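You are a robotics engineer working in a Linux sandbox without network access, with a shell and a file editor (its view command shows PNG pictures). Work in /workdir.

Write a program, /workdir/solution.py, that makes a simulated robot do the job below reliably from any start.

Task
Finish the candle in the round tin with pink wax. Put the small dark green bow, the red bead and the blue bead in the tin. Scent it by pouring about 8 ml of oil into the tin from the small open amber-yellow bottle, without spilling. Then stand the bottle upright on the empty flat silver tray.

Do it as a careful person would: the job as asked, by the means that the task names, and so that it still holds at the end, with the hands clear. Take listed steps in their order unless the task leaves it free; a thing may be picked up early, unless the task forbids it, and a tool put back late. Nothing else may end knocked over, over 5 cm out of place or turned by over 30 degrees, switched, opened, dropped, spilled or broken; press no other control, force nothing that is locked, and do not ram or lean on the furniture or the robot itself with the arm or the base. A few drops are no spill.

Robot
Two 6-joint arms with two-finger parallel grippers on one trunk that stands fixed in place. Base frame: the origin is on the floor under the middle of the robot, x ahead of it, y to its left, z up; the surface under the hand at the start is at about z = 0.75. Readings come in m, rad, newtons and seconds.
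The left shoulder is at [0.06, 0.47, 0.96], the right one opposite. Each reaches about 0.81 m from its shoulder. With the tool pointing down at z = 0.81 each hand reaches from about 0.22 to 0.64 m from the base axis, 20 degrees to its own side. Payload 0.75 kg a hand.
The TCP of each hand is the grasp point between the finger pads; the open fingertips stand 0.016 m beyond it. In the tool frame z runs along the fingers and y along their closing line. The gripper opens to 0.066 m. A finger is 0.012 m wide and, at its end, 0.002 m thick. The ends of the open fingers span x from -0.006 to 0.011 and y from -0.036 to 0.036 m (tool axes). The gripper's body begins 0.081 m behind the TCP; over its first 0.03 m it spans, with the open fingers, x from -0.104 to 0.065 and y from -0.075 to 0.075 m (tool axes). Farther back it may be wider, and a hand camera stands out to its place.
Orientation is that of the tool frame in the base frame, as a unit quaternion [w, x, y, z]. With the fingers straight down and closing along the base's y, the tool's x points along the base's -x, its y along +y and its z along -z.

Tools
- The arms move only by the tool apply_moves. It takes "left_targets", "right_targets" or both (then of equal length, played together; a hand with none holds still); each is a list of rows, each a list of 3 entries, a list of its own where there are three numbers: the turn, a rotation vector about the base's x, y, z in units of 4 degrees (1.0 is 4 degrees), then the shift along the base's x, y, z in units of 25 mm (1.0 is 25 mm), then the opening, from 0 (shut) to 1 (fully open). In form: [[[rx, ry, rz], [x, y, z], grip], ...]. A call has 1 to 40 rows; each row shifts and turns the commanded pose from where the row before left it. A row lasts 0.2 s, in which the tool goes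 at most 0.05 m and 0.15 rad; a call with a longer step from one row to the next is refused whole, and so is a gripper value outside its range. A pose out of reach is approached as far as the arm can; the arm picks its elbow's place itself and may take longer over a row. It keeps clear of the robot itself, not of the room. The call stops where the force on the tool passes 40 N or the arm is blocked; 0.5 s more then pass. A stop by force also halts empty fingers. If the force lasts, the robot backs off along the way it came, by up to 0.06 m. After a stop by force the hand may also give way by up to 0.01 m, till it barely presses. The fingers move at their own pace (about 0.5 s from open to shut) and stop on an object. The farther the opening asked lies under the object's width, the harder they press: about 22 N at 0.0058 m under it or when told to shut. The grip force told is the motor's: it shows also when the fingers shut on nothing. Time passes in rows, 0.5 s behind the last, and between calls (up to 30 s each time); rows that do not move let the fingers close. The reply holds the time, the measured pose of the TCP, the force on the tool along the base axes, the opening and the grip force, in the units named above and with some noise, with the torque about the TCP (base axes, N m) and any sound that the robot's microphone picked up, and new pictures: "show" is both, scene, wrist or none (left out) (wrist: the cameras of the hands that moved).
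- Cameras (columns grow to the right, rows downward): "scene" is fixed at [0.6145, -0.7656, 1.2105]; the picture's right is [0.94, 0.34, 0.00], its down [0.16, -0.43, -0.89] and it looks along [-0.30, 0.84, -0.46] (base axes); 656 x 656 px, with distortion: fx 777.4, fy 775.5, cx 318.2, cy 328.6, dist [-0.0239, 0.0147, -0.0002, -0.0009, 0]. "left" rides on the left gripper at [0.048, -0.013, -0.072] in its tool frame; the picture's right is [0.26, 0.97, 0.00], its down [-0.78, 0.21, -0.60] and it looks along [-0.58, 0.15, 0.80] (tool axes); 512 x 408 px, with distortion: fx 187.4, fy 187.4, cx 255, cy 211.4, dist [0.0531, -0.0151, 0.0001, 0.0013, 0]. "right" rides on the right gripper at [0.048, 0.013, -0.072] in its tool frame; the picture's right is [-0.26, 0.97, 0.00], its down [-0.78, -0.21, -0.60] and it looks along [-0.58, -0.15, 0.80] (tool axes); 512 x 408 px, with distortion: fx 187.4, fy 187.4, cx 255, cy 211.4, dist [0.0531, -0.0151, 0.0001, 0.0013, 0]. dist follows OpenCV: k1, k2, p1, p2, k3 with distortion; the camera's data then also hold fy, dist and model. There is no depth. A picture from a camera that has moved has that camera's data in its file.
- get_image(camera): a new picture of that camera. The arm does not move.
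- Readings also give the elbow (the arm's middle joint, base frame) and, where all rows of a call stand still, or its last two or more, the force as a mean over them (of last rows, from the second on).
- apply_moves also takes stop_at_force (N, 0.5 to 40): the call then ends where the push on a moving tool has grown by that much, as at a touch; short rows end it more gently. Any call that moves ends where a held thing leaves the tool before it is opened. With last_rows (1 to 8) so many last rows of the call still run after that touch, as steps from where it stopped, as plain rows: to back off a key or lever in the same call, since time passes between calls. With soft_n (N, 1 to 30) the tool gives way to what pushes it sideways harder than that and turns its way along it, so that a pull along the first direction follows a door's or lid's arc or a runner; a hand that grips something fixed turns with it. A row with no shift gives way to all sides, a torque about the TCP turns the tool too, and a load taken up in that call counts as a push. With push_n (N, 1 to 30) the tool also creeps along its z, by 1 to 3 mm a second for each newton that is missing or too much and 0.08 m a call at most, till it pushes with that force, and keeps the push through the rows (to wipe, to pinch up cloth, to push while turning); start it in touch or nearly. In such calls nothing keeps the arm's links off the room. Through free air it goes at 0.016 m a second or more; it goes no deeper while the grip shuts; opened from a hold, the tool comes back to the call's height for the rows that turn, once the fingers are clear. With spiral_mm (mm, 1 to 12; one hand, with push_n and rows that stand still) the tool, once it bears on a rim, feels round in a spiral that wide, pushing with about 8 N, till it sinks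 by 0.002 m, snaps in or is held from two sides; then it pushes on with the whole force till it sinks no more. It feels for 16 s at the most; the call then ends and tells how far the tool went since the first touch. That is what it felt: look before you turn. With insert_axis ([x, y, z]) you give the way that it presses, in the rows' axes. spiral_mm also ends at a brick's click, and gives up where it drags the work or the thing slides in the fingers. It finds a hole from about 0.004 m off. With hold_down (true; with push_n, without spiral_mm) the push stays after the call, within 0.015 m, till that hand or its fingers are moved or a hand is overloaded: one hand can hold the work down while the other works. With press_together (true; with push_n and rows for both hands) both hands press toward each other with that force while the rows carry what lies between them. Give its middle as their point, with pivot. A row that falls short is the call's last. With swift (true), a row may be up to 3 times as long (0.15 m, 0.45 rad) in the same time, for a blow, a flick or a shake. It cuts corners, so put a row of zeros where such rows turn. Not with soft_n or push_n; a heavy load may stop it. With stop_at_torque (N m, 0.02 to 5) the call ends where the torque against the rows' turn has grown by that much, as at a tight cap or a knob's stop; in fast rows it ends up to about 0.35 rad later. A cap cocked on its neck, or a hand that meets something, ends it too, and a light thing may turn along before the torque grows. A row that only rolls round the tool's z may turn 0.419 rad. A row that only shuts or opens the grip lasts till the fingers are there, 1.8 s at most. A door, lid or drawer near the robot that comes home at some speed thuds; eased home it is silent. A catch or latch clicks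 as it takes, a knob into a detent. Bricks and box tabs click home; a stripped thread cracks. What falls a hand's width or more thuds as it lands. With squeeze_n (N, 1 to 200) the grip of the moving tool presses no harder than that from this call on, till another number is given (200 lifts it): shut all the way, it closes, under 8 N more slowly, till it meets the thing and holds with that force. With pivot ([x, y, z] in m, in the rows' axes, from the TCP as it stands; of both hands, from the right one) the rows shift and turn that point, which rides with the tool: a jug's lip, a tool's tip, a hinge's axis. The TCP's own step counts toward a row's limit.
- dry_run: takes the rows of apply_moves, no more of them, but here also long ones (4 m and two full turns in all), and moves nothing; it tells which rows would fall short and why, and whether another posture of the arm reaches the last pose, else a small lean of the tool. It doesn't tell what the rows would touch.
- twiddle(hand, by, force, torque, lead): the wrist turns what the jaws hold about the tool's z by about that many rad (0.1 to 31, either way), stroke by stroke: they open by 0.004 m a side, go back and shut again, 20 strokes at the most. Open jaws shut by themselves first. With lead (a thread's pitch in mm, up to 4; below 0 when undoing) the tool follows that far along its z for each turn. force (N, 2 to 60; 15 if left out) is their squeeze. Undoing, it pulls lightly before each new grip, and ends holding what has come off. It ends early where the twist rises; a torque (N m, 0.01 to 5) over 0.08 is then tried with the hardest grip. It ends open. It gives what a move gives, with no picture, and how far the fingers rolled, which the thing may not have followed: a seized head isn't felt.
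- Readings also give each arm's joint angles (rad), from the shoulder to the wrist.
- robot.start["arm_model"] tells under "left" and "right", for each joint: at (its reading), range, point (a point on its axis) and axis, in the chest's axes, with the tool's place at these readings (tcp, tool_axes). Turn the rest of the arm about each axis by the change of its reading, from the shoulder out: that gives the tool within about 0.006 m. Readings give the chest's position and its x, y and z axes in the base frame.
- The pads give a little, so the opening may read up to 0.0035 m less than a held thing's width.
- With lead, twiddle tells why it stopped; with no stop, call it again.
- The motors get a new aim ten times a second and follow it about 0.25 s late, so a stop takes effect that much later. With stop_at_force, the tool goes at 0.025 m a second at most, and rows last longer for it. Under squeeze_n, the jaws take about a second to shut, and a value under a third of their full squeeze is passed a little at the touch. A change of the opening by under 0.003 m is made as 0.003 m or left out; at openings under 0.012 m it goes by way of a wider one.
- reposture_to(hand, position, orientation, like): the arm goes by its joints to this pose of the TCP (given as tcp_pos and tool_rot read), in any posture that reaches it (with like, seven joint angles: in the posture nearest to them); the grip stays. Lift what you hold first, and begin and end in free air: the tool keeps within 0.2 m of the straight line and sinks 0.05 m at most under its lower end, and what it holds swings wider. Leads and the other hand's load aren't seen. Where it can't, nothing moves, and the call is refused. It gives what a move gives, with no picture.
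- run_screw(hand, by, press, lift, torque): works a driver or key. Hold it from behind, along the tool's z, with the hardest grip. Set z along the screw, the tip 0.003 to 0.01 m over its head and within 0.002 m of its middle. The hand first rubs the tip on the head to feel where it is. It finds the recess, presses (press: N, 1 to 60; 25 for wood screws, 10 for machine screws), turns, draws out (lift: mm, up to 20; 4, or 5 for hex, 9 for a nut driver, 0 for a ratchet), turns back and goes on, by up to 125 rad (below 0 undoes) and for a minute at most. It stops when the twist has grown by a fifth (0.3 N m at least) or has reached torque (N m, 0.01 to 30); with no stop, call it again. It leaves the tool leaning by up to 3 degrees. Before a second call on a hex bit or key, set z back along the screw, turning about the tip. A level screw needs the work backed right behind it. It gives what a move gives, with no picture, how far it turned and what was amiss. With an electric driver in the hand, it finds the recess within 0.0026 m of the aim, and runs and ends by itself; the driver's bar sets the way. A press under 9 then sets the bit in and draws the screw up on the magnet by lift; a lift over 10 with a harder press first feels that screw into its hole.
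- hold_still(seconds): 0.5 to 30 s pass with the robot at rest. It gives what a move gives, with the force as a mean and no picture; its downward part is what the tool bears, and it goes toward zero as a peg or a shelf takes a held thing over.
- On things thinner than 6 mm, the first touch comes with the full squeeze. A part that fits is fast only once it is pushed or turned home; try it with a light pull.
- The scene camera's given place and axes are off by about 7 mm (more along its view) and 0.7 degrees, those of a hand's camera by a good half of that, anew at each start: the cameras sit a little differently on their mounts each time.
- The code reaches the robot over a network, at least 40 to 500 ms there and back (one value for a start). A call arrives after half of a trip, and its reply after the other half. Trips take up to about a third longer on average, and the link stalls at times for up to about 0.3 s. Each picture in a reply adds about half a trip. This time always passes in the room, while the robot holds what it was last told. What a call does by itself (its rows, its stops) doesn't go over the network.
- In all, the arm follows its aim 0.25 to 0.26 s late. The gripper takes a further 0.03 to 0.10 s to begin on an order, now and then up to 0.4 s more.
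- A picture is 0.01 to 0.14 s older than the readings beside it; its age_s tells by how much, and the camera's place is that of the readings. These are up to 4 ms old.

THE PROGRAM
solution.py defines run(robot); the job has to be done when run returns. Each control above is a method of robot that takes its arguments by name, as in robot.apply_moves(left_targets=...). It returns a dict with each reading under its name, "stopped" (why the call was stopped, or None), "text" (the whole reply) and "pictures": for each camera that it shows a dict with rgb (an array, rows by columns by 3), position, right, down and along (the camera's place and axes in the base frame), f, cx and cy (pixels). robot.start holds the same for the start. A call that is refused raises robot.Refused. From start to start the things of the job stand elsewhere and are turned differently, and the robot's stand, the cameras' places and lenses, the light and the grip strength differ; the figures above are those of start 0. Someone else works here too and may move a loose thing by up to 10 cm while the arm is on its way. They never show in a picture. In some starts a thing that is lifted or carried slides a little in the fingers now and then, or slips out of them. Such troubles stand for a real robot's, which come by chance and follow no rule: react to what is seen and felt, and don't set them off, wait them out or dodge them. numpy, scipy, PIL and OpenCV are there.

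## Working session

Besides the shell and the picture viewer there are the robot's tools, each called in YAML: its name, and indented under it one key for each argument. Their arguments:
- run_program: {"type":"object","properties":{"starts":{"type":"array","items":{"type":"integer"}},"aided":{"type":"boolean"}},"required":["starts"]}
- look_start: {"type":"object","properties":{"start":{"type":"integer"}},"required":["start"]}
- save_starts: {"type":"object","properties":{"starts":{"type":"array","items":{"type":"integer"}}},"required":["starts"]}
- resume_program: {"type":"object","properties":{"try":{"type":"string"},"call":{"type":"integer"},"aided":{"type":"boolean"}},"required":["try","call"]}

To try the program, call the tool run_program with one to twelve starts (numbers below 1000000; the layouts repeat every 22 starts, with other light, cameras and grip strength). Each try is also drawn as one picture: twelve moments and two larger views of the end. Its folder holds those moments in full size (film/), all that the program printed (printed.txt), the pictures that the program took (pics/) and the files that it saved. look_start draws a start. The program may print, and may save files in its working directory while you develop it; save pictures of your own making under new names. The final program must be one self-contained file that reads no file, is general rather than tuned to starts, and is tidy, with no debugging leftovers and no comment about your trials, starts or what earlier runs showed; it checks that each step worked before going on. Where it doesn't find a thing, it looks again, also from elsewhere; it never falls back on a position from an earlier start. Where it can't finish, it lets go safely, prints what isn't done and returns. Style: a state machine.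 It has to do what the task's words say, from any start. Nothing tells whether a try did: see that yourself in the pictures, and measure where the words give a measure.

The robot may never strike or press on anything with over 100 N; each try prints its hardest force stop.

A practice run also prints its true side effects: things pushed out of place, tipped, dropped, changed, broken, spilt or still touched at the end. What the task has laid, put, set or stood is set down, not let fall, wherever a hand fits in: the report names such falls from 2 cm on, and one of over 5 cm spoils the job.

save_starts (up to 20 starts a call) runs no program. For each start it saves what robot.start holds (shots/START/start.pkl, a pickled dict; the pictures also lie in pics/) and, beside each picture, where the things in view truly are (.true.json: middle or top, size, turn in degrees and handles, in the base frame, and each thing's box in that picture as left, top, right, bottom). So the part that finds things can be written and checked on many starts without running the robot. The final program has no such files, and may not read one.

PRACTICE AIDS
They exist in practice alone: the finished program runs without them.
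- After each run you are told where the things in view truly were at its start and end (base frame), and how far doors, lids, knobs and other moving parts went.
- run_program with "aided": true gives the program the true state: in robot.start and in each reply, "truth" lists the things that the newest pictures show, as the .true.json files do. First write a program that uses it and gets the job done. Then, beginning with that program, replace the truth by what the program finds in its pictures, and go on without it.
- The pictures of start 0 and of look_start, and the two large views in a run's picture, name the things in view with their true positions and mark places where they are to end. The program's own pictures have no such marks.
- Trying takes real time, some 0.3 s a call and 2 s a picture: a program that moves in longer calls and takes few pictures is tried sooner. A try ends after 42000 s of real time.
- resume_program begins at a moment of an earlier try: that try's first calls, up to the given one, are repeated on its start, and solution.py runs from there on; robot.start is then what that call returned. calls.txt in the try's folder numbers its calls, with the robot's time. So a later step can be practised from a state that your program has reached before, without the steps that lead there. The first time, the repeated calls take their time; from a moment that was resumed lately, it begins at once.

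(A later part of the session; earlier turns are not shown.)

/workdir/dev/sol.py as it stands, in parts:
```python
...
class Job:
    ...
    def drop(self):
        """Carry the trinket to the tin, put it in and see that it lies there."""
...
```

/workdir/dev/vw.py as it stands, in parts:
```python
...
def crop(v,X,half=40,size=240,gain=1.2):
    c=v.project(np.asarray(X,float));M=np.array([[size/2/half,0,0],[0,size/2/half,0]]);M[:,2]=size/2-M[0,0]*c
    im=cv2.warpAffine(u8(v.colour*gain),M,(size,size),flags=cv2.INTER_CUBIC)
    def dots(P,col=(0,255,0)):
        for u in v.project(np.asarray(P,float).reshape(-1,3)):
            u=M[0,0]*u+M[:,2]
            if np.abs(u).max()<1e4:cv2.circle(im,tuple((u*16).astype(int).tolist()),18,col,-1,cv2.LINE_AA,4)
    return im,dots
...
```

run_program:
  starts: [78,79,80,81,82,83,84,85,86,87,88,89]
  aided: false

```text
start 78: the program ran to its end; ended at 427 s after 224 calls; force stops 0; side effects: none; picture: runs/021_start78/film.png
truly, at the start (base frame, m): green resin bow middle [0.509, -0.351, 0.752], turned 69.0 degrees; candle tin middle [0.574, -0.16, 0.763], turned -108.0 degrees; red glass bead middle [0.272, -0.158, 0.757], turned -11.0 degrees; blue glass bead middle [0.409, -0.151, 0.757], turned 113.0 degrees; yellow fragrance oil bottle middle [0.564, -0.011, 0.783], turned -120.0 degrees; cooling tray middle [0.476, 0.197, 0.756], turned 98.0 degrees; white glass bead middle [0.48, -0.31, 0.757], turned -90.0 degrees; tweezers leaf middle [0.655, -0.4, 0.755], turned to -0.0 degrees (shut 6.0, open 0.0); steel tweezers middle [0.668, -0.408, 0.754], turned 1.0 degrees; yellow fragrance oil bottle cap middle [0.36, -0.09, 0.757], turned -90.0 degrees; hot plate dial middle [0.625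, -0.021, 0.778], turned to 0.0 degrees (shut 0.0, open 243.0); pink glass bead middle [0.794, -0.433, 0.757], turned -50.0 degrees
truly, at the end (base frame, m): green resin bow middle [0.744, -0.06, 0.752], turned -10.0 degrees; candle tin middle [0.573, -0.161, 0.763], turned -107.0 degrees; red glass bead middle [0.58, -0.166, 0.761], turned -7.0 degrees; yellow fragrance oil bottle middle [0.411, 0.163, 0.787], turned -138.0 degrees; cooling tray middle [0.476, 0.197, 0.756], turned 98.0 degrees; white glass bead middle [0.48, -0.31, 0.757], turned -90.0 degrees; yellow fragrance oil bottle cap middle [0.36, -0.09, 0.757], turned -90.0 degrees; steel tweezers middle [0.668, -0.408, 0.754], turned 1.0 degrees; tweezers leaf middle [0.655, -0.4, 0.755], turned to -0.0 degrees (shut 6.0, open 0.0)
truly, parts that move: tweezers leaf turns from 6 (shut) to 0 (open) degrees: -0 at the start, -0 to -0 on the way, -0 at the end; hot plate dial turns from 0 (shut) to 243 (open) degrees: 0 at the start, 0 to 0 on the way, 0 at the end; blue socket button slides from 0 (shut) to 3 (open) mm: -0 at the start, -0 to -0 on the way, -0 at the end; green socket button slides from 0 (shut) to 3 (open) mm: -0 at the start, -0 to -0 on the way, -0 at the end; red socket button slides from 0 (shut) to 3 (open) mm: -0 at the start, -0 to -0 on the way, -0 at the end; yellow socket button slides from 0 (shut) to 3 (open) mm: -0 at the start, -0 to -0 on the way, -0 at the end; kitchen scale tare button slides from 0 (shut) to 2 (open) mm: -0 at the start, -0 to -0 on the way, -0 at the end
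drop: the green bow is not seen in the tin
7.7 ml of 8 ml of oil are poured

start 79: the program ran to its end; ended at 277 s after 171 calls; force stops 0; side effects: none; picture: runs/021_start79/film.png
truly, at the start (base frame, m): green resin bow middle [0.467, -0.367, 0.752], turned 7.0 degrees; candle tin middle [0.494, -0.128, 0.763], turned 163.0 degrees; red glass bead middle [0.488, -0.235, 0.757], turned 54.0 degrees; blue glass bead middle [0.446, -0.243, 0.757], turned 137.0 degrees; yellow fragrance oil bottle middle [0.557, 0.005, 0.783], turned -161.0 degrees; cooling tray middle [0.339, 0.263, 0.756], turned -165.0 degrees; white glass bead middle [0.48, -0.31, 0.757], turned -90.0 degrees; yellow fragrance oil bottle cap middle [0.36, -0.09, 0.757], turned -90.0 degrees; tweezers leaf middle [0.655, -0.399, 0.755], turned to -0.0 degrees (shut 6.0, open 0.0); steel tweezers middle [0.668, -0.408, 0.754], turned 1.0 degrees; steel stirring spoon middle [0.678, 0.011, 0.858], turned 28.0 degrees; hot plate dial middle [0.625, -0.021, 0.778], turned to 0.0 degrees (shut 0.0, open 243.0); steel melting pot middle [0.669, 0.029, 0.85], turned -97.0 degrees
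truly, at the end (base frame, m): candle tin middle [0.494, -0.126, 0.763], turned 161.0 degrees; red glass bead middle [0.492, -0.133, 0.761], turned 119.0 degrees; blue glass bead middle [0.482, -0.121, 0.761], turned 53.0 degrees; yellow fragrance oil bottle middle [0.33, 0.193, 0.787], turned -136.0 degrees; cooling tray middle [0.339, 0.263, 0.756], turned -165.0 degrees; white glass bead middle [0.48, -0.31, 0.757], turned -90.0 degrees; steel tweezers middle [0.668, -0.408, 0.754], turned 1.0 degrees; tweezers leaf middle [0.655, -0.399, 0.755], turned to -0.0 degrees (shut 6.0, open 0.0); yellow fragrance oil bottle cap middle [0.36, -0.09, 0.757], turned -90.0 degrees
truly, parts that move: tweezers leaf turns from 6 (shut) to 0 (open) degrees: -0 at the start, -0 to -0 on the way, -0 at the end; hot plate dial turns from 0 (shut) to 243 (open) degrees: 0 at the start, 0 to 0 on the way, 0 at the end; blue socket button slides from 0 (shut) to 3 (open) mm: -0 at the start, -0 to -0 on the way, -0 at the end; green socket button slides from 0 (shut) to 3 (open) mm: -0 at the start, -0 to -0 on the way, -0 at the end; yellow socket button slides from 0 (shut) to 3 (open) mm: -0 at the start, -0 to -0 on the way, -0 at the end; red socket button slides from 0 (shut) to 3 (open) mm: -0 at the start, -0 to -0 on the way, -0 at the end; kitchen scale tare button slides from 0 (shut) to 2 (open) mm: -0 at the start, -0 to -0 on the way, -0 at the end; pink table drawer slides from 0 (shut) to 210 (open) mm: 0 at the start, 0 to 0 on the way, 0 at the end
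7.5 ml of 8 ml of oil are poured

start 80: the program ran to its end; ended at 342 s after 186 calls; force stops 0; side effects: none; picture: runs/021_start80/film.png
truly, at the start (base frame, m): green resin bow middle [0.468, -0.261, 0.752], turned -14.0 degrees; candle tin middle [0.441, -0.149, 0.763], turned -92.0 degrees; red glass bead middle [0.281, -0.143, 0.757], turned 143.0 degrees; blue glass bead middle [0.567, -0.284, 0.757], turned 98.0 degrees; yellow fragrance oil bottle middle [0.33, -0.015, 0.783], turned -35.0 degrees; cooling tray middle [0.463, 0.155, 0.756], turned 92.0 degrees; yellow fragrance oil bottle cap middle [0.36, -0.09, 0.757], turned -90.0 degrees; white glass bead middle [0.48, -0.31, 0.757], turned -90.0 degrees; hot plate dial middle [0.625, -0.021, 0.778], turned to 0.0 degrees (shut 0.0, open 243.0); steel stirring spoon middle [0.678, 0.011, 0.858], turned 28.0 degrees; steel melting pot middle [0.669, 0.029, 0.85], turned -97.0 degrees; hot plate middle [0.71, 0.016, 0.785], turned -91.0 degrees; blue socket button middle [0.676, 0.242, 0.781], slid to -0.0 (shut 0.0, open 0.003); tweezers leaf middle [0.655, -0.4, 0.755], turned to -0.0 degrees (shut 6.0, open 0.0)
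truly, at the end (base frame, m): candle tin middle [0.443, -0.146, 0.763], turned -100.0 degrees; red glass bead middle [0.43, -0.144, 0.761], turned 145.0 degrees; blue glass bead middle [0.438, -0.133, 0.761], turned 113.0 degrees; yellow fragrance oil bottle middle [0.4, 0.129, 0.787], turned -20.0 degrees; cooling tray middle [0.463, 0.155, 0.756], turned 92.0 degrees; white glass bead middle [0.48, -0.31, 0.757], turned -90.0 degrees; steel tweezers middle [0.668, -0.408, 0.754], turned 1.0 degrees; tweezers leaf middle [0.655, -0.4, 0.755], turned to -0.0 degrees (shut 6.0, open 0.0); yellow fragrance oil bottle cap middle [0.36, -0.09, 0.757], turned -90.0 degrees
truly, parts that move: hot plate dial turns from 0 (shut) to 243 (open) degrees: 0 at the start, 0 to 0 on the way, 0 at the end; blue socket button slides from 0 (shut) to 3 (open) mm: -0 at the start, -0 to -0 on the way, -0 at the end; tweezers leaf turns from 6 (shut) to 0 (open) degrees: -0 at the start, -0 to -0 on the way, -0 at the end; yellow socket button slides from 0 (shut) to 3 (open) mm: -0 at the start, -0 to -0 on the way, -0 at the end; green socket button slides from 0 (shut) to 3 (open) mm: -0 at the start, -0 to -0 on the way, -0 at the end; red socket button slides from 0 (shut) to 3 (open) mm: -0 at the start, -0 to -0 on the way, -0 at the end
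8.2 ml of 8 ml of oil are poured

start 81: the program ran to its end; ended at 476 s after 219 calls; force stops 0; side effects: none; picture: runs/021_start81/film.png
truly, at the start (base frame, m): green resin bow middle [0.619, -0.225, 0.752], turned -50.0 degrees; candle tin middle [0.492, -0.105, 0.763], turned -52.0 degrees; red glass bead middle [0.371, -0.1, 0.757], turned -115.0 degrees; blue glass bead middle [0.61, -0.129, 0.757], turned 148.0 degrees; yellow fragrance oil bottle middle [0.57, 0.089, 0.783], turned -44.0 degrees; cooling tray middle [0.39, 0.119, 0.756], turned 3.0 degrees; yellow fragrance oil bottle cap middle [0.41, -0.04, 0.757], turned -90.0 degrees; white glass bead middle [0.53, -0.26, 0.757], turned -90.0 degrees; hot plate dial middle [0.675, 0.029, 0.778], turned to 0.0 degrees (shut 0.0, open 243.0); steel stirring spoon middle [0.728, 0.061, 0.858], turned 28.0 degrees; steel melting pot middle [0.719, 0.079, 0.85], turned -97.0 degrees
truly, at the end (base frame, m): candle tin middle [0.49, -0.104, 0.763], turned -54.0 degrees; red glass bead middle [0.498, -0.113, 0.761], turned -127.0 degrees; blue glass bead middle [0.481, -0.092, 0.76], turned -24.0 degrees; yellow fragrance oil bottle middle [0.392, 0.118, 0.787], turned -10.0 degrees; cooling tray middle [0.39, 0.119, 0.756], turned 3.0 degrees; white glass bead middle [0.53, -0.26, 0.757], turned -90.0 degrees; glue gun plug middle [0.663, 0.532, 0.757], turned -70.0 degrees
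truly, parts that move: hot plate dial turns from 0 (shut) to 243 (open) degrees: 0 at the start, 0 to 0 on the way, 0 at the end; blue socket button slides from 0 (shut) to 3 (open) mm: -0 at the start, -0 to -0 on the way, -0 at the end; yellow socket button slides from 0 (shut) to 3 (open) mm: -0 at the start, -0 to -0 on the way, -0 at the end; green socket button slides from 0 (shut) to 3 (open) mm: -0 at the start, -0 to -0 on the way, -0 at the end; red socket button slides from 0 (shut) to 3 (open) mm: -0 at the start, -0 to -0 on the way, -0 at the end; tweezers leaf turns from 6 (shut) to 0 (open) degrees: -0 at the start, -0 to -0 on the way, -0 at the end; pink table drawer slides from 0 (shut) to 210 (open) mm: 0 at the start, 0 to 0 on the way, 0 at the end
drop: the green bow is not seen in the tin
7.7 ml of 8 ml of oil are poured

start 82: the program ran to its end; ended at 309 s after 174 calls; force stops 0; side effects: none; picture: runs/021_start82/film.png
truly, at the start (base frame, m): green resin bow middle [0.366, -0.166, 0.752], turned -166.0 degrees; candle tin middle [0.422, -0.105, 0.763], turned 35.0 degrees; red glass bead middle [0.442, -0.215, 0.757], turned 138.0 degrees; blue glass bead middle [0.581, -0.082, 0.757], turned 137.0 degrees; yellow fragrance oil bottle middle [0.372, 0.0, 0.783], turned -4.0 degrees; cooling tray middle [0.415, 0.17, 0.756], turned -17.0 degrees; white glass bead middle [0.43, -0.26, 0.757], turned -90.0 degrees; yellow fragrance oil bottle cap middle [0.31, -0.04, 0.757], turned -90.0 degrees; hot plate dial middle [0.575, 0.029, 0.778], turned to 0.0 degrees (shut 0.0, open 243.0); steel stirring spoon middle [0.628, 0.061, 0.858], turned 28.0 degrees; steel melting pot middle [0.619, 0.079,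 0.85], turned -97.0 degrees; tweezers leaf middle [0.605, -0.35, 0.755], turned to -0.0 degrees (shut 6.0, open 0.0); steel tweezers middle [0.618, -0.358, 0.754], turned 1.0 degrees; hot plate middle [0.66, 0.066, 0.785], turned -91.0 degrees; blue socket button middle [0.626, 0.292, 0.781], slid to -0.0 (shut 0.0, open 0.003); hot plate plug middle [0.662, 0.27, 0.791], turned -95.0 degrees
truly, at the end (base frame, m): candle tin middle [0.422, -0.107, 0.763], turned 33.0 degrees; red glass bead middle [0.409, -0.106, 0.761], turned -147.0 degrees; blue glass bead middle [0.424, -0.12, 0.761], turned -163.0 degrees; yellow fragrance oil bottle middle [0.416, 0.171, 0.787], turned -16.0 degrees; cooling tray middle [0.415, 0.17, 0.756], turned -17.0 degrees; white glass bead middle [0.43, -0.26, 0.757], turned -90.0 degrees; glue gun plug middle [0.563, 0.532, 0.757], turned -70.0 degrees; steel tweezers middle [0.618, -0.358, 0.754], turned 1.0 degrees; tweezers leaf middle [0.605, -0.35, 0.755], turned to -0.0 degrees (shut 6.0, open 0.0); green socket button middle [0.635, 0.404, 0.781], slid to -0.0 (shut 0.0, open 0.003); red socket button middle [0.64, 0.461, 0.781], slid to -0.0 (shut 0.0, open 0.003); glue gun cord middle [0.626, 0.423, 0.763]; yellow socket button middle [0.631, 0.349, 0.781], slid to -0.0 (shut 0.0, open 0.003); orange socket button middle [0.644, 0.517, 0.781], slid to -0.0 (shut 0.0, open 0.003); blue socket button middle [0.626, 0.292, 0.781], slid to -0.0 (shut 0.0, open 0.003); power strip middle [0.654, 0.408, 0.765], turned -95.0 degrees
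truly, parts that move: hot plate dial turns from 0 (shut) to 243 (open) degrees: 0 at the start, 0 to 0 on the way, 0 at the end; tweezers leaf turns from 6 (shut) to 0 (open) degrees: -0 at the start, -0 to -0 on the way, -0 at the end; blue socket button slides from 0 (shut) to 3 (open) mm: -0 at the start, -0 to -0 on the way, -0 at the end; yellow socket button slides from 0 (shut) to 3 (open) mm: -0 at the start, -0 to -0 on the way, -0 at the end; green socket button slides from 0 (shut) to 3 (open) mm: -0 at the start, -0 to -0 on the way, -0 at the end; red socket button slides from 0 (shut) to 3 (open) mm: -0 at the start, -0 to -0 on the way, -0 at the end; orange socket button slides from 0 (shut) to 3 (open) mm: -0 at the start, -0 to -0 on the way, -0 at the end
7.8 ml of 8 ml of oil are poured

start 83: the program ran to its end; ended at 454 s after 231 calls; force stops 0; side effects: none; picture: runs/021_start83/film.png
truly, at the start (base frame, m): green resin bow middle [0.384, -0.289, 0.752], turned 176.0 degrees; candle tin middle [0.587, -0.189, 0.763], turned -11.0 degrees; red glass bead middle [0.317, -0.228, 0.757], turned -132.0 degrees; blue glass bead middle [0.574, -0.286, 0.757], turned -35.0 degrees; yellow fragrance oil bottle middle [0.568, -0.06, 0.783], turned 11.0 degrees; cooling tray middle [0.474, 0.094, 0.756], turned 88.0 degrees; yellow fragrance oil bottle cap middle [0.36, -0.09, 0.757], turned -90.0 degrees; hot plate dial middle [0.625, -0.021, 0.778], turned to 0.0 degrees (shut 0.0, open 243.0); steel stirring spoon middle [0.678, 0.011, 0.858], turned 28.0 degrees; steel melting pot middle [0.669, 0.029, 0.85], turned -97.0 degrees; white glass bead middle [0.48, -0.31, 0.757], turned -90.0 degrees; hot plate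 middle [0.71, 0.016, 0.785], turned -91.0 degrees; blue socket button middle [0.676, 0.242, 0.781], slid to -0.0 (shut 0.0, open 0.003)
truly, at the end (base frame, m): green resin bow middle [0.733, -0.187, 0.752], turned -152.0 degrees; candle tin middle [0.588, -0.188, 0.763], turned -10.0 degrees; red glass bead middle [0.601, -0.181, 0.761], turned -61.0 degrees; blue glass bead middle [0.597, -0.194, 0.761], turned 29.0 degrees; yellow fragrance oil bottle middle [0.428, 0.101, 0.787], turned 30.0 degrees; cooling tray middle [0.474, 0.094, 0.756], turned 88.0 degrees; white glass bead middle [0.48, -0.31, 0.757], turned -90.0 degrees; glue gun plug middle [0.613, 0.482, 0.757], turned -70.0 degrees; kitchen scale tare button middle [0.539, 0.725, 0.769], slid to -0.0 (shut 0.0, open 0.002); steel tweezers middle [0.668, -0.408, 0.754], turned 1.0 degrees; tweezers leaf middle [0.655, -0.4, 0.755], turned to -0.0 degrees (shut 6.0, open 0.0); yellow fragrance oil bottle cap middle [0.36, -0.09, 0.757], turned -90.0 degrees
truly, parts that move: hot plate dial turns from 0 (shut) to 243 (open) degrees: 0 at the start, 0 to 0 on the way, 0 at the end; blue socket button slides from 0 (shut) to 3 (open) mm: -0 at the start, -0 to -0 on the way, -0 at the end; tweezers leaf turns from 6 (shut) to 0 (open) degrees: -0 at the start, -0 to -0 on the way, -0 at the end; yellow socket button slides from 0 (shut) to 3 (open) mm: -0 at the start, -0 to -0 on the way, -0 at the end; green socket button slides from 0 (shut) to 3 (open) mm: -0 at the start, -0 to -0 on the way, -0 at the end; red socket button slides from 0 (shut) to 3 (open) mm: -0 at the start, -0 to -0 on the way, -0 at the end; kitchen scale tare button slides from 0 (shut) to 2 (open) mm: -0 at the start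, -0 to -0 on the way, -0 at the end; orange socket button slides from 0 (shut) to 3 (open) mm: -0 at the start, -0 to -0 on the way, -0 at the end
drop: the green bow is not seen in the tin
7.7 ml of 8 ml of oil are poured

start 84: the program ran to its end; ended at 359 s after 215 calls; force stops 0; side effects: none; picture: runs/021_start84/film.png
truly, at the start (base frame, m): green resin bow middle [0.376, -0.289, 0.752], turned 40.0 degrees; candle tin middle [0.542, -0.12, 0.763], turned -38.0 degrees; red glass bead middle [0.254, -0.19, 0.757], turned 42.0 degrees; blue glass bead middle [0.402, -0.149, 0.757], turned -180.0 degrees; yellow fragrance oil bottle middle [0.442, 0.042, 0.783], turned 41.0 degrees; cooling tray middle [0.457, 0.197, 0.756], turned 56.0 degrees; yellow fragrance oil bottle cap middle [0.36, -0.04, 0.757], turned -90.0 degrees; white glass bead middle [0.48, -0.26, 0.757], turned -90.0 degrees; hot plate dial middle [0.625, 0.029, 0.778], turned to 0.0 degrees (shut 0.0, open 243.0); steel stirring spoon middle [0.678, 0.061, 0.858], turned 28.0 degrees; tweezers leaf middle [0.655, -0.35, 0.755], turned to -0.0 degrees (shut 6.0, open 0.0); steel tweezers middle [0.668, -0.358, 0.754], turned 1.0 degrees; steel melting pot middle [0.669, 0.079, 0.85], turned -97.0 degrees; hot plate middle [0.71, 0.066, 0.785], turned -91.0 degrees; blue socket button middle [0.676, 0.292, 0.781], slid to -0.0 (shut 0.0, open 0.003)
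truly, at the end (base frame, m): candle tin middle [0.536, -0.119, 0.763], turned -44.0 degrees; yellow fragrance oil bottle middle [0.462, 0.199, 0.787], turned 82.0 degrees; cooling tray middle [0.457, 0.197, 0.756], turned 56.0 degrees; white glass bead middle [0.48, -0.26, 0.757], turned -90.0 degrees; glue gun plug middle [0.613, 0.532, 0.757], turned -70.0 degrees
truly, parts that move: hot plate dial turns from 0 (shut) to 243 (open) degrees: 0 at the start, 0 to 0 on the way, 0 at the end; tweezers leaf turns from 6 (shut) to 0 (open) degrees: -0 at the start, -0 to -0 on the way, -0 at the end; blue socket button slides from 0 (shut) to 3 (open) mm: -0 at the start, -0 to -0 on the way, -0 at the end; yellow socket button slides from 0 (shut) to 3 (open) mm: -0 at the start, -0 to -0 on the way, -0 at the end; green socket button slides from 0 (shut) to 3 (open) mm: -0 at the start, -0 to -0 on the way, -0 at the end; red socket button slides from 0 (shut) to 3 (open) mm: -0 at the start, -0 to -0 on the way, -0 at the end
7.9 ml of 8 ml of oil are poured

start 85: the program ran to its end; ended at 352 s after 195 calls; force stops 0; side effects: none; picture: runs/021_start85/film.png
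truly, at the start (base frame, m): green resin bow middle [0.453, -0.216, 0.752], turned -25.0 degrees; candle tin middle [0.523, -0.135, 0.763], turned -20.0 degrees; red glass bead middle [0.384, -0.238, 0.757], turned -16.0 degrees; blue glass bead middle [0.612, -0.324, 0.757], turned -40.0 degrees; yellow fragrance oil bottle middle [0.494, -0.043, 0.783], turned 32.0 degrees; cooling tray middle [0.37, 0.274, 0.756], turned 125.0 degrees; white glass bead middle [0.48, -0.31, 0.757], turned -90.0 degrees; yellow fragrance oil bottle cap middle [0.36, -0.09, 0.757], turned -90.0 degrees; tweezers leaf middle [0.655, -0.4, 0.755], turned to -0.0 degrees (shut 6.0, open 0.0); steel tweezers middle [0.668, -0.408, 0.754], turned 1.0 degrees; hot plate dial middle [0.625, -0.021, 0.778], turned to 0.0 degrees (shut 0.0, open 243.0); steel stirring spoon middle [0.678, 0.011, 0.858], turned 28.0 degrees; steel melting pot middle [0.669, 0.029, 0.85], turned -97.0 degrees; blue socket button middle [0.676, 0.242, 0.781], slid to -0.0 (shut 0.0, open 0.003); hot plate middle [0.71, 0.016, 0.785], turned -91.0 degrees
truly, at the end (base frame, m): candle tin middle [0.521, -0.137, 0.763], turned -21.0 degrees; red glass bead middle [0.515, -0.132, 0.761], turned -31.0 degrees; yellow fragrance oil bottle middle [0.372, 0.277, 0.787], turned 112.0 degrees; cooling tray middle [0.37, 0.274, 0.756], turned 125.0 degrees; white glass bead middle [0.48, -0.31, 0.757], turned -90.0 degrees; glue gun plug middle [0.613, 0.482, 0.757], turned -70.0 degrees; kitchen scale tare button middle [0.539, 0.725, 0.769], slid to -0.0 (shut 0.0, open 0.002); steel tweezers middle [0.668, -0.408, 0.754], turned 1.0 degrees; tweezers leaf middle [0.655, -0.4, 0.755], turned to -0.0 degrees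 (shut 6.0, open 0.0); yellow fragrance oil bottle cap middle [0.36, -0.09, 0.757], turned -90.0 degrees; red socket button middle [0.69, 0.411, 0.781], slid to -0.0 (shut 0.0, open 0.003)
truly, parts that move: tweezers leaf turns from 6 (shut) to 0 (open) degrees: -0 at the start, -0 to -0 on the way, -0 at the end; hot plate dial turns from 0 (shut) to 243 (open) degrees: 0 at the start, 0 to 0 on the way, 0 at the end; blue socket button slides from 0 (shut) to 3 (open) mm: -0 at the start, -0 to -0 on the way, -0 at the end; green socket button slides from 0 (shut) to 3 (open) mm: -0 at the start, -0 to -0 on the way, -0 at the end; red socket button slides from 0 (shut) to 3 (open) mm: -0 at the start, -0 to -0 on the way, -0 at the end; yellow socket button slides from 0 (shut) to 3 (open) mm: -0 at the start, -0 to -0 on the way, -0 at the end; orange socket button slides from 0 (shut) to 3 (open) mm: -0 at the start, -0 to -0 on the way, -0 at the end; kitchen scale tare button slides from 0 (shut) to 2 (open) mm: -0 at the start, -0 to -0 on the way, -0 at the end
7.5 ml of 8 ml of oil are poured

start 86: the program ran to its end; ended at 302 s after 174 calls; force stops 0; side effects: none; picture: runs/021_start86/film.png
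truly, at the start (base frame, m): green resin bow middle [0.534, -0.217, 0.752], turned 160.0 degrees; candle tin middle [0.516, -0.06, 0.763], turned 149.0 degrees; red glass bead middle [0.342, -0.239, 0.757], turned 46.0 degrees; blue glass bead middle [0.602, -0.198, 0.757], turned 117.0 degrees; yellow fragrance oil bottle middle [0.526, 0.041, 0.783], turned -99.0 degrees; cooling tray middle [0.473, 0.316, 0.756], turned 42.0 degrees; yellow fragrance oil bottle cap middle [0.41, -0.04, 0.757], turned -90.0 degrees; white glass bead middle [0.53, -0.26, 0.757], turned -90.0 degrees
truly, at the end (base frame, m): candle tin middle [0.516, -0.06, 0.763], turned 150.0 degrees; red glass bead middle [0.503, -0.058, 0.761], turned -4.0 degrees; blue glass bead middle [0.514, -0.05, 0.761], turned -179.0 degrees; yellow fragrance oil bottle middle [0.478, 0.316, 0.787], turned 1.0 degrees; cooling tray middle [0.473, 0.316, 0.756], turned 42.0 degrees; white glass bead middle [0.53, -0.26, 0.757], turned -90.0 degrees
truly, parts that move: blue socket button slides from 0 (shut) to 3 (open) mm: -0 at the start, -0 to -0 on the way, -0 at the end; yellow socket button slides from 0 (shut) to 3 (open) mm: -0 at the start, -0 to -0 on the way, -0 at the end; hot plate dial turns from 0 (shut) to 243 (open) degrees: 0 at the start, 0 to 0 on the way, 0 at the end; green socket button slides from 0 (shut) to 3 (open) mm: -0 at the start, -0 to -0 on the way, -0 at the end; tweezers leaf turns from 6 (shut) to 0 (open) degrees: -0 at the start, -0 to -0 on the way, -0 at the end; red socket button slides from 0 (shut) to 3 (open) mm: -0 at the start, -0 to -0 on the way, -0 at the end; orange socket button slides from 0 (shut) to 3 (open) mm: -0 at the start, -0 to -0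 on the way, -0 at the end
7.5 ml of 8 ml of oil are poured

start 87: the program ran to its end; ended at 478 s after 251 calls; force stops 0; side effects: none; picture: runs/021_start87/film.png
truly, at the start (base frame, m): green resin bow middle [0.34, -0.2, 0.752], turned 115.0 degrees; candle tin middle [0.496, -0.1, 0.763], turned -43.0 degrees; red glass bead middle [0.419, -0.003, 0.757], turned 165.0 degrees; blue glass bead middle [0.571, -0.247, 0.757], turned -138.0 degrees; yellow fragrance oil bottle middle [0.552, -0.021, 0.783], turned 36.0 degrees; cooling tray middle [0.327, 0.209, 0.756], turned 15.0 degrees; yellow fragrance oil bottle cap middle [0.36, -0.04, 0.757], turned -90.0 degrees; hot plate dial middle [0.625, 0.029, 0.778], turned to 0.0 degrees (shut 0.0, open 243.0); steel stirring spoon middle [0.678, 0.061, 0.858], turned 28.0 degrees; white glass bead middle [0.48, -0.26, 0.757], turned -90.0 degrees; steel melting pot middle [0.669, 0.079, 0.85], turned -97.0 degrees; hot plate middle [0.71, 0.066, 0.785], turned -91.0 degrees
truly, at the end (base frame, m): candle tin middle [0.496, -0.099, 0.763], turned -43.0 degrees; red glass bead middle [0.504, -0.105, 0.761], turned 152.0 degrees; blue glass bead middle [0.484, -0.091, 0.76], turned -126.0 degrees; yellow fragrance oil bottle middle [0.346, 0.149, 0.787], turned 119.0 degrees; cooling tray middle [0.327, 0.209, 0.756], turned 15.0 degrees; white glass bead middle [0.48, -0.26, 0.757], turned -90.0 degrees; glue gun plug middle [0.613, 0.533, 0.757], turned -70.0 degrees; steel tweezers middle [0.668, -0.358, 0.754], turned 1.0 degrees; tweezers leaf middle [0.655, -0.349, 0.755], turned to -0.0 degrees (shut 6.0, open 0.0)
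truly, parts that move: hot plate dial turns from 0 (shut) to 243 (open) degrees: 0 at the start, 0 to 0 on the way, 0 at the end; tweezers leaf turns from 6 (shut) to 0 (open) degrees: -0 at the start, -0 to -0 on the way, -0 at the end; blue socket button slides from 0 (shut) to 3 (open) mm: -0 at the start, -0 to -0 on the way, -0 at the end; yellow socket button slides from 0 (shut) to 3 (open) mm: -0 at the start, -0 to -0 on the way, -0 at the end; green socket button slides from 0 (shut) to 3 (open) mm: -0 at the start, -0 to -0 on the way, -0 at the end; red socket button slides from 0 (shut) to 3 (open) mm: -0 at the start, -0 to -0 on the way, -0 at the end
drop: the green bow is not seen in the tin
approach: the bottle is out of reach
7.7 ml of 8 ml of oil are poured

start 88: the program ran to its end; ended at 300 s after 182 calls; force stops 0; side effects: none; picture: runs/021_start88/film.png
truly, at the start (base frame, m): green resin bow middle [0.487, -0.269, 0.752], turned -42.0 degrees; candle tin middle [0.537, -0.193, 0.763], turned 66.0 degrees; red glass bead middle [0.297, -0.093, 0.757], turned 19.0 degrees; blue glass bead middle [0.529, -0.322, 0.757], turned 5.0 degrees; yellow fragrance oil bottle middle [0.405, -0.031, 0.783], turned -56.0 degrees; cooling tray middle [0.412, 0.181, 0.756], turned 101.0 degrees; yellow fragrance oil bottle cap middle [0.36, -0.09, 0.757], turned -90.0 degrees; white glass bead middle [0.48, -0.31, 0.757], turned -90.0 degrees; hot plate dial middle [0.625, -0.021, 0.778], turned to 0.0 degrees (shut 0.0, open 243.0); steel stirring spoon middle [0.678, 0.011, 0.858], turned 28.0 degrees; steel melting pot middle [0.669, 0.029, 0.85], turned -97.0 degrees; tweezers leaf middle [0.655, -0.4, 0.755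], turned to -0.0 degrees (shut 6.0, open 0.0); hot plate middle [0.71, 0.016, 0.785], turned -91.0 degrees; steel tweezers middle [0.668, -0.408, 0.754], turned 1.0 degrees; blue socket button middle [0.676, 0.242, 0.781], slid to -0.0 (shut 0.0, open 0.003)
truly, at the end (base frame, m): candle tin middle [0.535, -0.193, 0.763], turned 69.0 degrees; red glass bead middle [0.535, -0.208, 0.76], turned 19.0 degrees; blue glass bead middle [0.521, -0.199, 0.761], turned -54.0 degrees; yellow fragrance oil bottle middle [0.347, 0.152, 0.787], turned -78.0 degrees; cooling tray middle [0.412, 0.181, 0.756], turned 101.0 degrees; white glass bead middle [0.48, -0.31, 0.757], turned -90.0 degrees; steel tweezers middle [0.668, -0.408, 0.754], turned 1.0 degrees; tweezers leaf middle [0.655, -0.4, 0.755], turned to -0.0 degrees (shut 6.0, open 0.0); yellow fragrance oil bottle cap middle [0.36, -0.09, 0.757], turned -90.0 degrees
truly, parts that move: hot plate dial turns from 0 (shut) to 243 (open) degrees: 0 at the start, 0 to 0 on the way, 0 at the end; tweezers leaf turns from 6 (shut) to 0 (open) degrees: -0 at the start, -0 to -0 on the way, -0 at the end; blue socket button slides from 0 (shut) to 3 (open) mm: -0 at the start, -0 to -0 on the way, -0 at the end; yellow socket button slides from 0 (shut) to 3 (open) mm: -0 at the start, -0 to -0 on the way, -0 at the end; green socket button slides from 0 (shut) to 3 (open) mm: -0 at the start, -0 to -0 on the way, -0 at the end; red socket button slides from 0 (shut) to 3 (open) mm: -0 at the start, -0 to -0 on the way, -0 at the end; orange socket button slides from 0 (shut) to 3 (open) mm: -0 at the start, -0 to -0 on the way, -0 at the end; kitchen scale tare button slides from 0 (shut) to 2 (open) mm: -0 at the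 start, -0 to -0 on the way, -0 at the end
7.5 ml of 8 ml of oil are poured

start 89: the program ran to its end; ended at 354 s after 178 calls; force stops 0; side effects: none; picture: runs/021_start89/film.png
truly, at the start (base frame, m): green resin bow middle [0.308, -0.226, 0.752], turned -97.0 degrees; candle tin middle [0.439, -0.115, 0.763], turned -49.0 degrees; red glass bead middle [0.271, -0.083, 0.757], turned -59.0 degrees; blue glass bead middle [0.535, -0.297, 0.757], turned -37.0 degrees; yellow fragrance oil bottle middle [0.479, -0.001, 0.783], turned -95.0 degrees; cooling tray middle [0.344, 0.247, 0.756], turned 39.0 degrees; yellow fragrance oil bottle cap middle [0.36, -0.04, 0.757], turned -90.0 degrees; hot plate dial middle [0.625, 0.029, 0.778], turned to 0.0 degrees (shut 0.0, open 243.0); steel stirring spoon middle [0.678, 0.061, 0.858], turned 28.0 degrees; white glass bead middle [0.48, -0.26, 0.757], turned -90.0 degrees; steel melting pot middle [0.669, 0.079, 0.85], turned -97.0 degrees; hot plate middle [0.71, 0.066, 0.785], turned -91.0 degrees
truly, at the end (base frame, m): candle tin middle [0.438, -0.116, 0.763], turned -46.0 degrees; red glass bead middle [0.444, -0.124, 0.761], turned -100.0 degrees; blue glass bead middle [0.425, -0.11, 0.761], turned 19.0 degrees; yellow fragrance oil bottle middle [0.347, 0.251, 0.787], turned 1.0 degrees; cooling tray middle [0.344, 0.247, 0.756], turned 39.0 degrees; white glass bead middle [0.48, -0.26, 0.757], turned -90.0 degrees; glue gun plug middle [0.613, 0.532, 0.757], turned -70.0 degrees; green socket button middle [0.685, 0.404, 0.781], slid to -0.0 (shut 0.0, open 0.003); glue gun cord middle [0.676, 0.423, 0.763]; red socket button middle [0.69, 0.461, 0.781],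 slid to -0.0 (shut 0.0, open 0.003); steel tweezers middle [0.668, -0.358, 0.754], turned 1.0 degrees; tweezers leaf middle [0.655, -0.35, 0.755], turned to -0.0 degrees (shut 6.0, open 0.0)
truly, parts that move: hot plate dial turns from 0 (shut) to 243 (open) degrees: 0 at the start, 0 to 0 on the way, 0 at the end; tweezers leaf turns from 6 (shut) to 0 (open) degrees: -0 at the start, -0 to -0 on the way, -0 at the end; blue socket button slides from 0 (shut) to 3 (open) mm: -0 at the start, -0 to -0 on the way, -0 at the end; yellow socket button slides from 0 (shut) to 3 (open) mm: -0 at the start, -0 to -0 on the way, -0 at the end; red socket button slides from 0 (shut) to 3 (open) mm: -0 at the start, -0 to -0 on the way, -0 at the end; green socket button slides from 0 (shut) to 3 (open) mm: -0 at the start, -0 to -0 on the way, -0 at the end
8.2 ml of 8 ml of oil are poured
```

```bash
cd /workdir/runs/021_start78; ls; ls pics | head -80; sed -n 1,110p calls.txt | cut -c1-160
```

```text
calls.txt
film
film.png
pics
printed.txt
solution.py
000_left.json
000_left.png
000_right.json
000_right.png
000_scene.json
000_scene.png
004_left.json
004_left.png
006_left.json
006_left.png
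009_left.json
009_left.png
011_left.json
011_left.png
014_left.json
014_left.png
016_left.json
016_left.png
019_left.json
019_left.png
021_left.json
021_left.png
026_right.json
026_right.png
029_right.json
029_right.png
031_right.json
031_right.png
034_right.json
034_right.png
036_right.json
036_right.png
039_right.json
039_right.png
041_right.json
041_right.png
044_right.json
044_right.png
047_right.json
047_right.png
049_right.json
049_right.png
052_scene.json
052_scene.png
053_scene.json
053_scene.png
056_right.json
056_right.png
058_right.json
058_right.png
060_right.json
060_right.png
066_scene.json
066_scene.png
068_right.json
068_right.png
078_right.json
078_right.png
085_left.json
085_left.png
087_left.json
087_left.png
090_left.json
090_left.png
092_left.json
092_left.png
094_left.json
094_left.png
097_left.json
097_left.png
099_left.json
099_left.png
102_left.json
102_left.png
106_right.json
106_right.png
108_right.json
108_right.png
110_right.json
110_right.png
1 2.9 s apply_moves
2 5.7 s apply_moves
3 6.0 s get_image
4 7.9 s apply_moves
5 8.1 s get_image
6 11.4 s apply_moves
7 11.6 s get_image
8 14.2 s apply_moves
9 14.4 s get_image
10 17.5 s apply_moves
11 17.7 s get_image
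12 21.1 s apply_moves
13 21.4 s get_image
14 27.4 s apply_moves
15 27.6 s get_image
16 32.3 s apply_moves
17 32.5 s get_image
18 38.5 s apply_moves
19 43.1 s apply_moves
20 43.3 s get_image
21 46.2 s apply_moves
22 46.4 s get_image
23 49.1 s apply_moves
24 49.3 s get_image
25 52.2 s apply_moves
26 52.4 s get_image
27 55.4 s apply_moves
28 55.6 s get_image
29 59.5 s apply_moves
30 59.7 s get_image
31 62.2 s apply_moves
32 62.4 s get_image
33 67.7 s apply_moves
34 67.8 s get_image
35 73.2 s apply_moves
36 73.4 s get_image
37 76.6 s apply_moves
38 76.9 s get_image
39 82.2 s apply_moves
40 82.4 s get_image
41 95.8 s get_image
42 101.5 s apply_moves
43 101.7 s get_image
44 103.1 s apply_moves
45 103.4 s get_image
46 104.6 s apply_moves
47 104.8 s get_image
48 106.1 s apply_moves
49 107.1 s apply_moves
50 110.1 s apply_moves
51 111.7 s apply_moves
52 111.9 s get_image
53 115.7 s apply_moves
54 115.9 s get_image
55 117.0 s apply_moves
56 117.9 s apply_moves
57 118.9 s apply_moves
58 120.0 s apply_moves
59 121.8 s apply_moves
60 123.5 s apply_moves
61 125.6 s apply_moves
62 125.9 s get_image
63 127.3 s apply_moves
64 128.9 s apply_moves
65 130.8 s apply_moves
66 136.3 s apply_moves
67 140.8 s apply_moves
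68 141.0 s get_image
69 142.9 s apply_moves
70 143.1 s get_image
71 146.3 s apply_moves
72 146.6 s get_image
73 149.0 s apply_moves
74 149.2 s get_image
75 152.2 s apply_moves
76 152.4 s get_image
77 155.9 s apply_moves
78 156.1 s get_image
79 162.2 s apply_moves
80 162.4 s get_image
81 167.2 s apply_moves
82 167.5 s get_image
83 173.5 s apply_moves
84 178.1 s apply_moves
85 178.3 s get_image
86 181.1 s apply_moves
87 181.3 s get_image
88 184.1 s apply_moves
89 184.3 s get_image
90 187.1 s apply_moves
91 187.3 s get_image
92 190.4 s apply_moves
93 190.6 s get_image
94 194.5 s apply_moves
95 194.7 s get_image
96 197.0 s apply_moves
97 197.2 s get_image
98 202.4 s apply_moves
99 202.7 s get_image
100 207.9 s apply_moves
101 208.2 s get_image
102 211.4 s apply_moves
103 211.6 s get_image
104 216.8 s apply_moves
105 217.0 s get_image
106 224.5 s get_image
107 229.8 s apply_moves
108 230.0 s get_image
109 231.5 s apply_moves
110 232.4 s apply_moves
```

View /workdir/runs/021_start78/film.png

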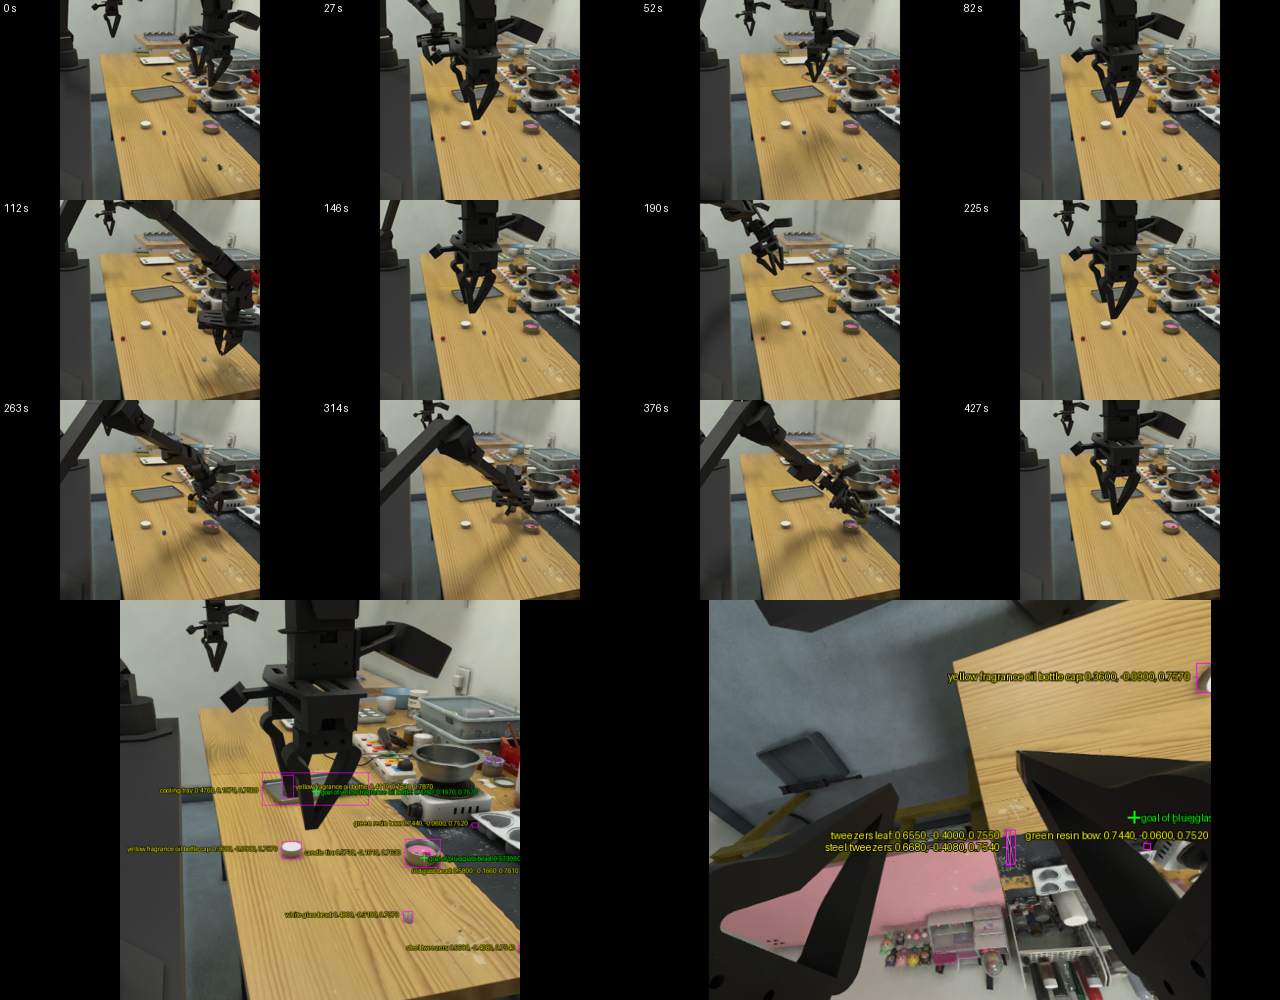

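```bash
cd /workdir/runs; cat > /workdir/dev/dropviews.py <<'E'
import sys,glob,os,json
from PIL import Image,ImageDraw
rows=[]
for d in sys.argv[1:]:
    fs=sorted(glob.glob(f'/workdir/runs/{d}/pics/*.png'))
    sc=[i for i,f in enumerate(fs) if 'scene' in f]
    i=sc[3] if len(sc)>3 else sc[-1]
    sel=[fs[i-1]]+fs[i+1:i+3]
    ims=[]
    for f in sel:
        im=Image.open(f).convert('RGB')
        im=im.crop((130,70,400,330)).resize((540,520),Image.LANCZOS) if 'scene' not in f else im.resize((540,520))
        ImageDraw.Draw(im).text((4,4),d+' '+os.path.basename(f),fill=(0,255,255))
        ims.append(im)
    rows.append(ims)
W=Image.new('RGB',(540*3,520*len(rows)))
for r,ims in enumerate(rows):
    for c,im in enumerate(ims): W.paste(im,(540*c,520*r))
W.save('/workdir/viz/drop.png')
E
python3 /workdir/dev/dropviews.py 021_start78 021_start83; cp /workdir/viz/drop.png /workdir/viz/drop1.png;  python3 /workdir/dev/dropviews.py 021_start81 021_start87
```

```text
(no output)
```

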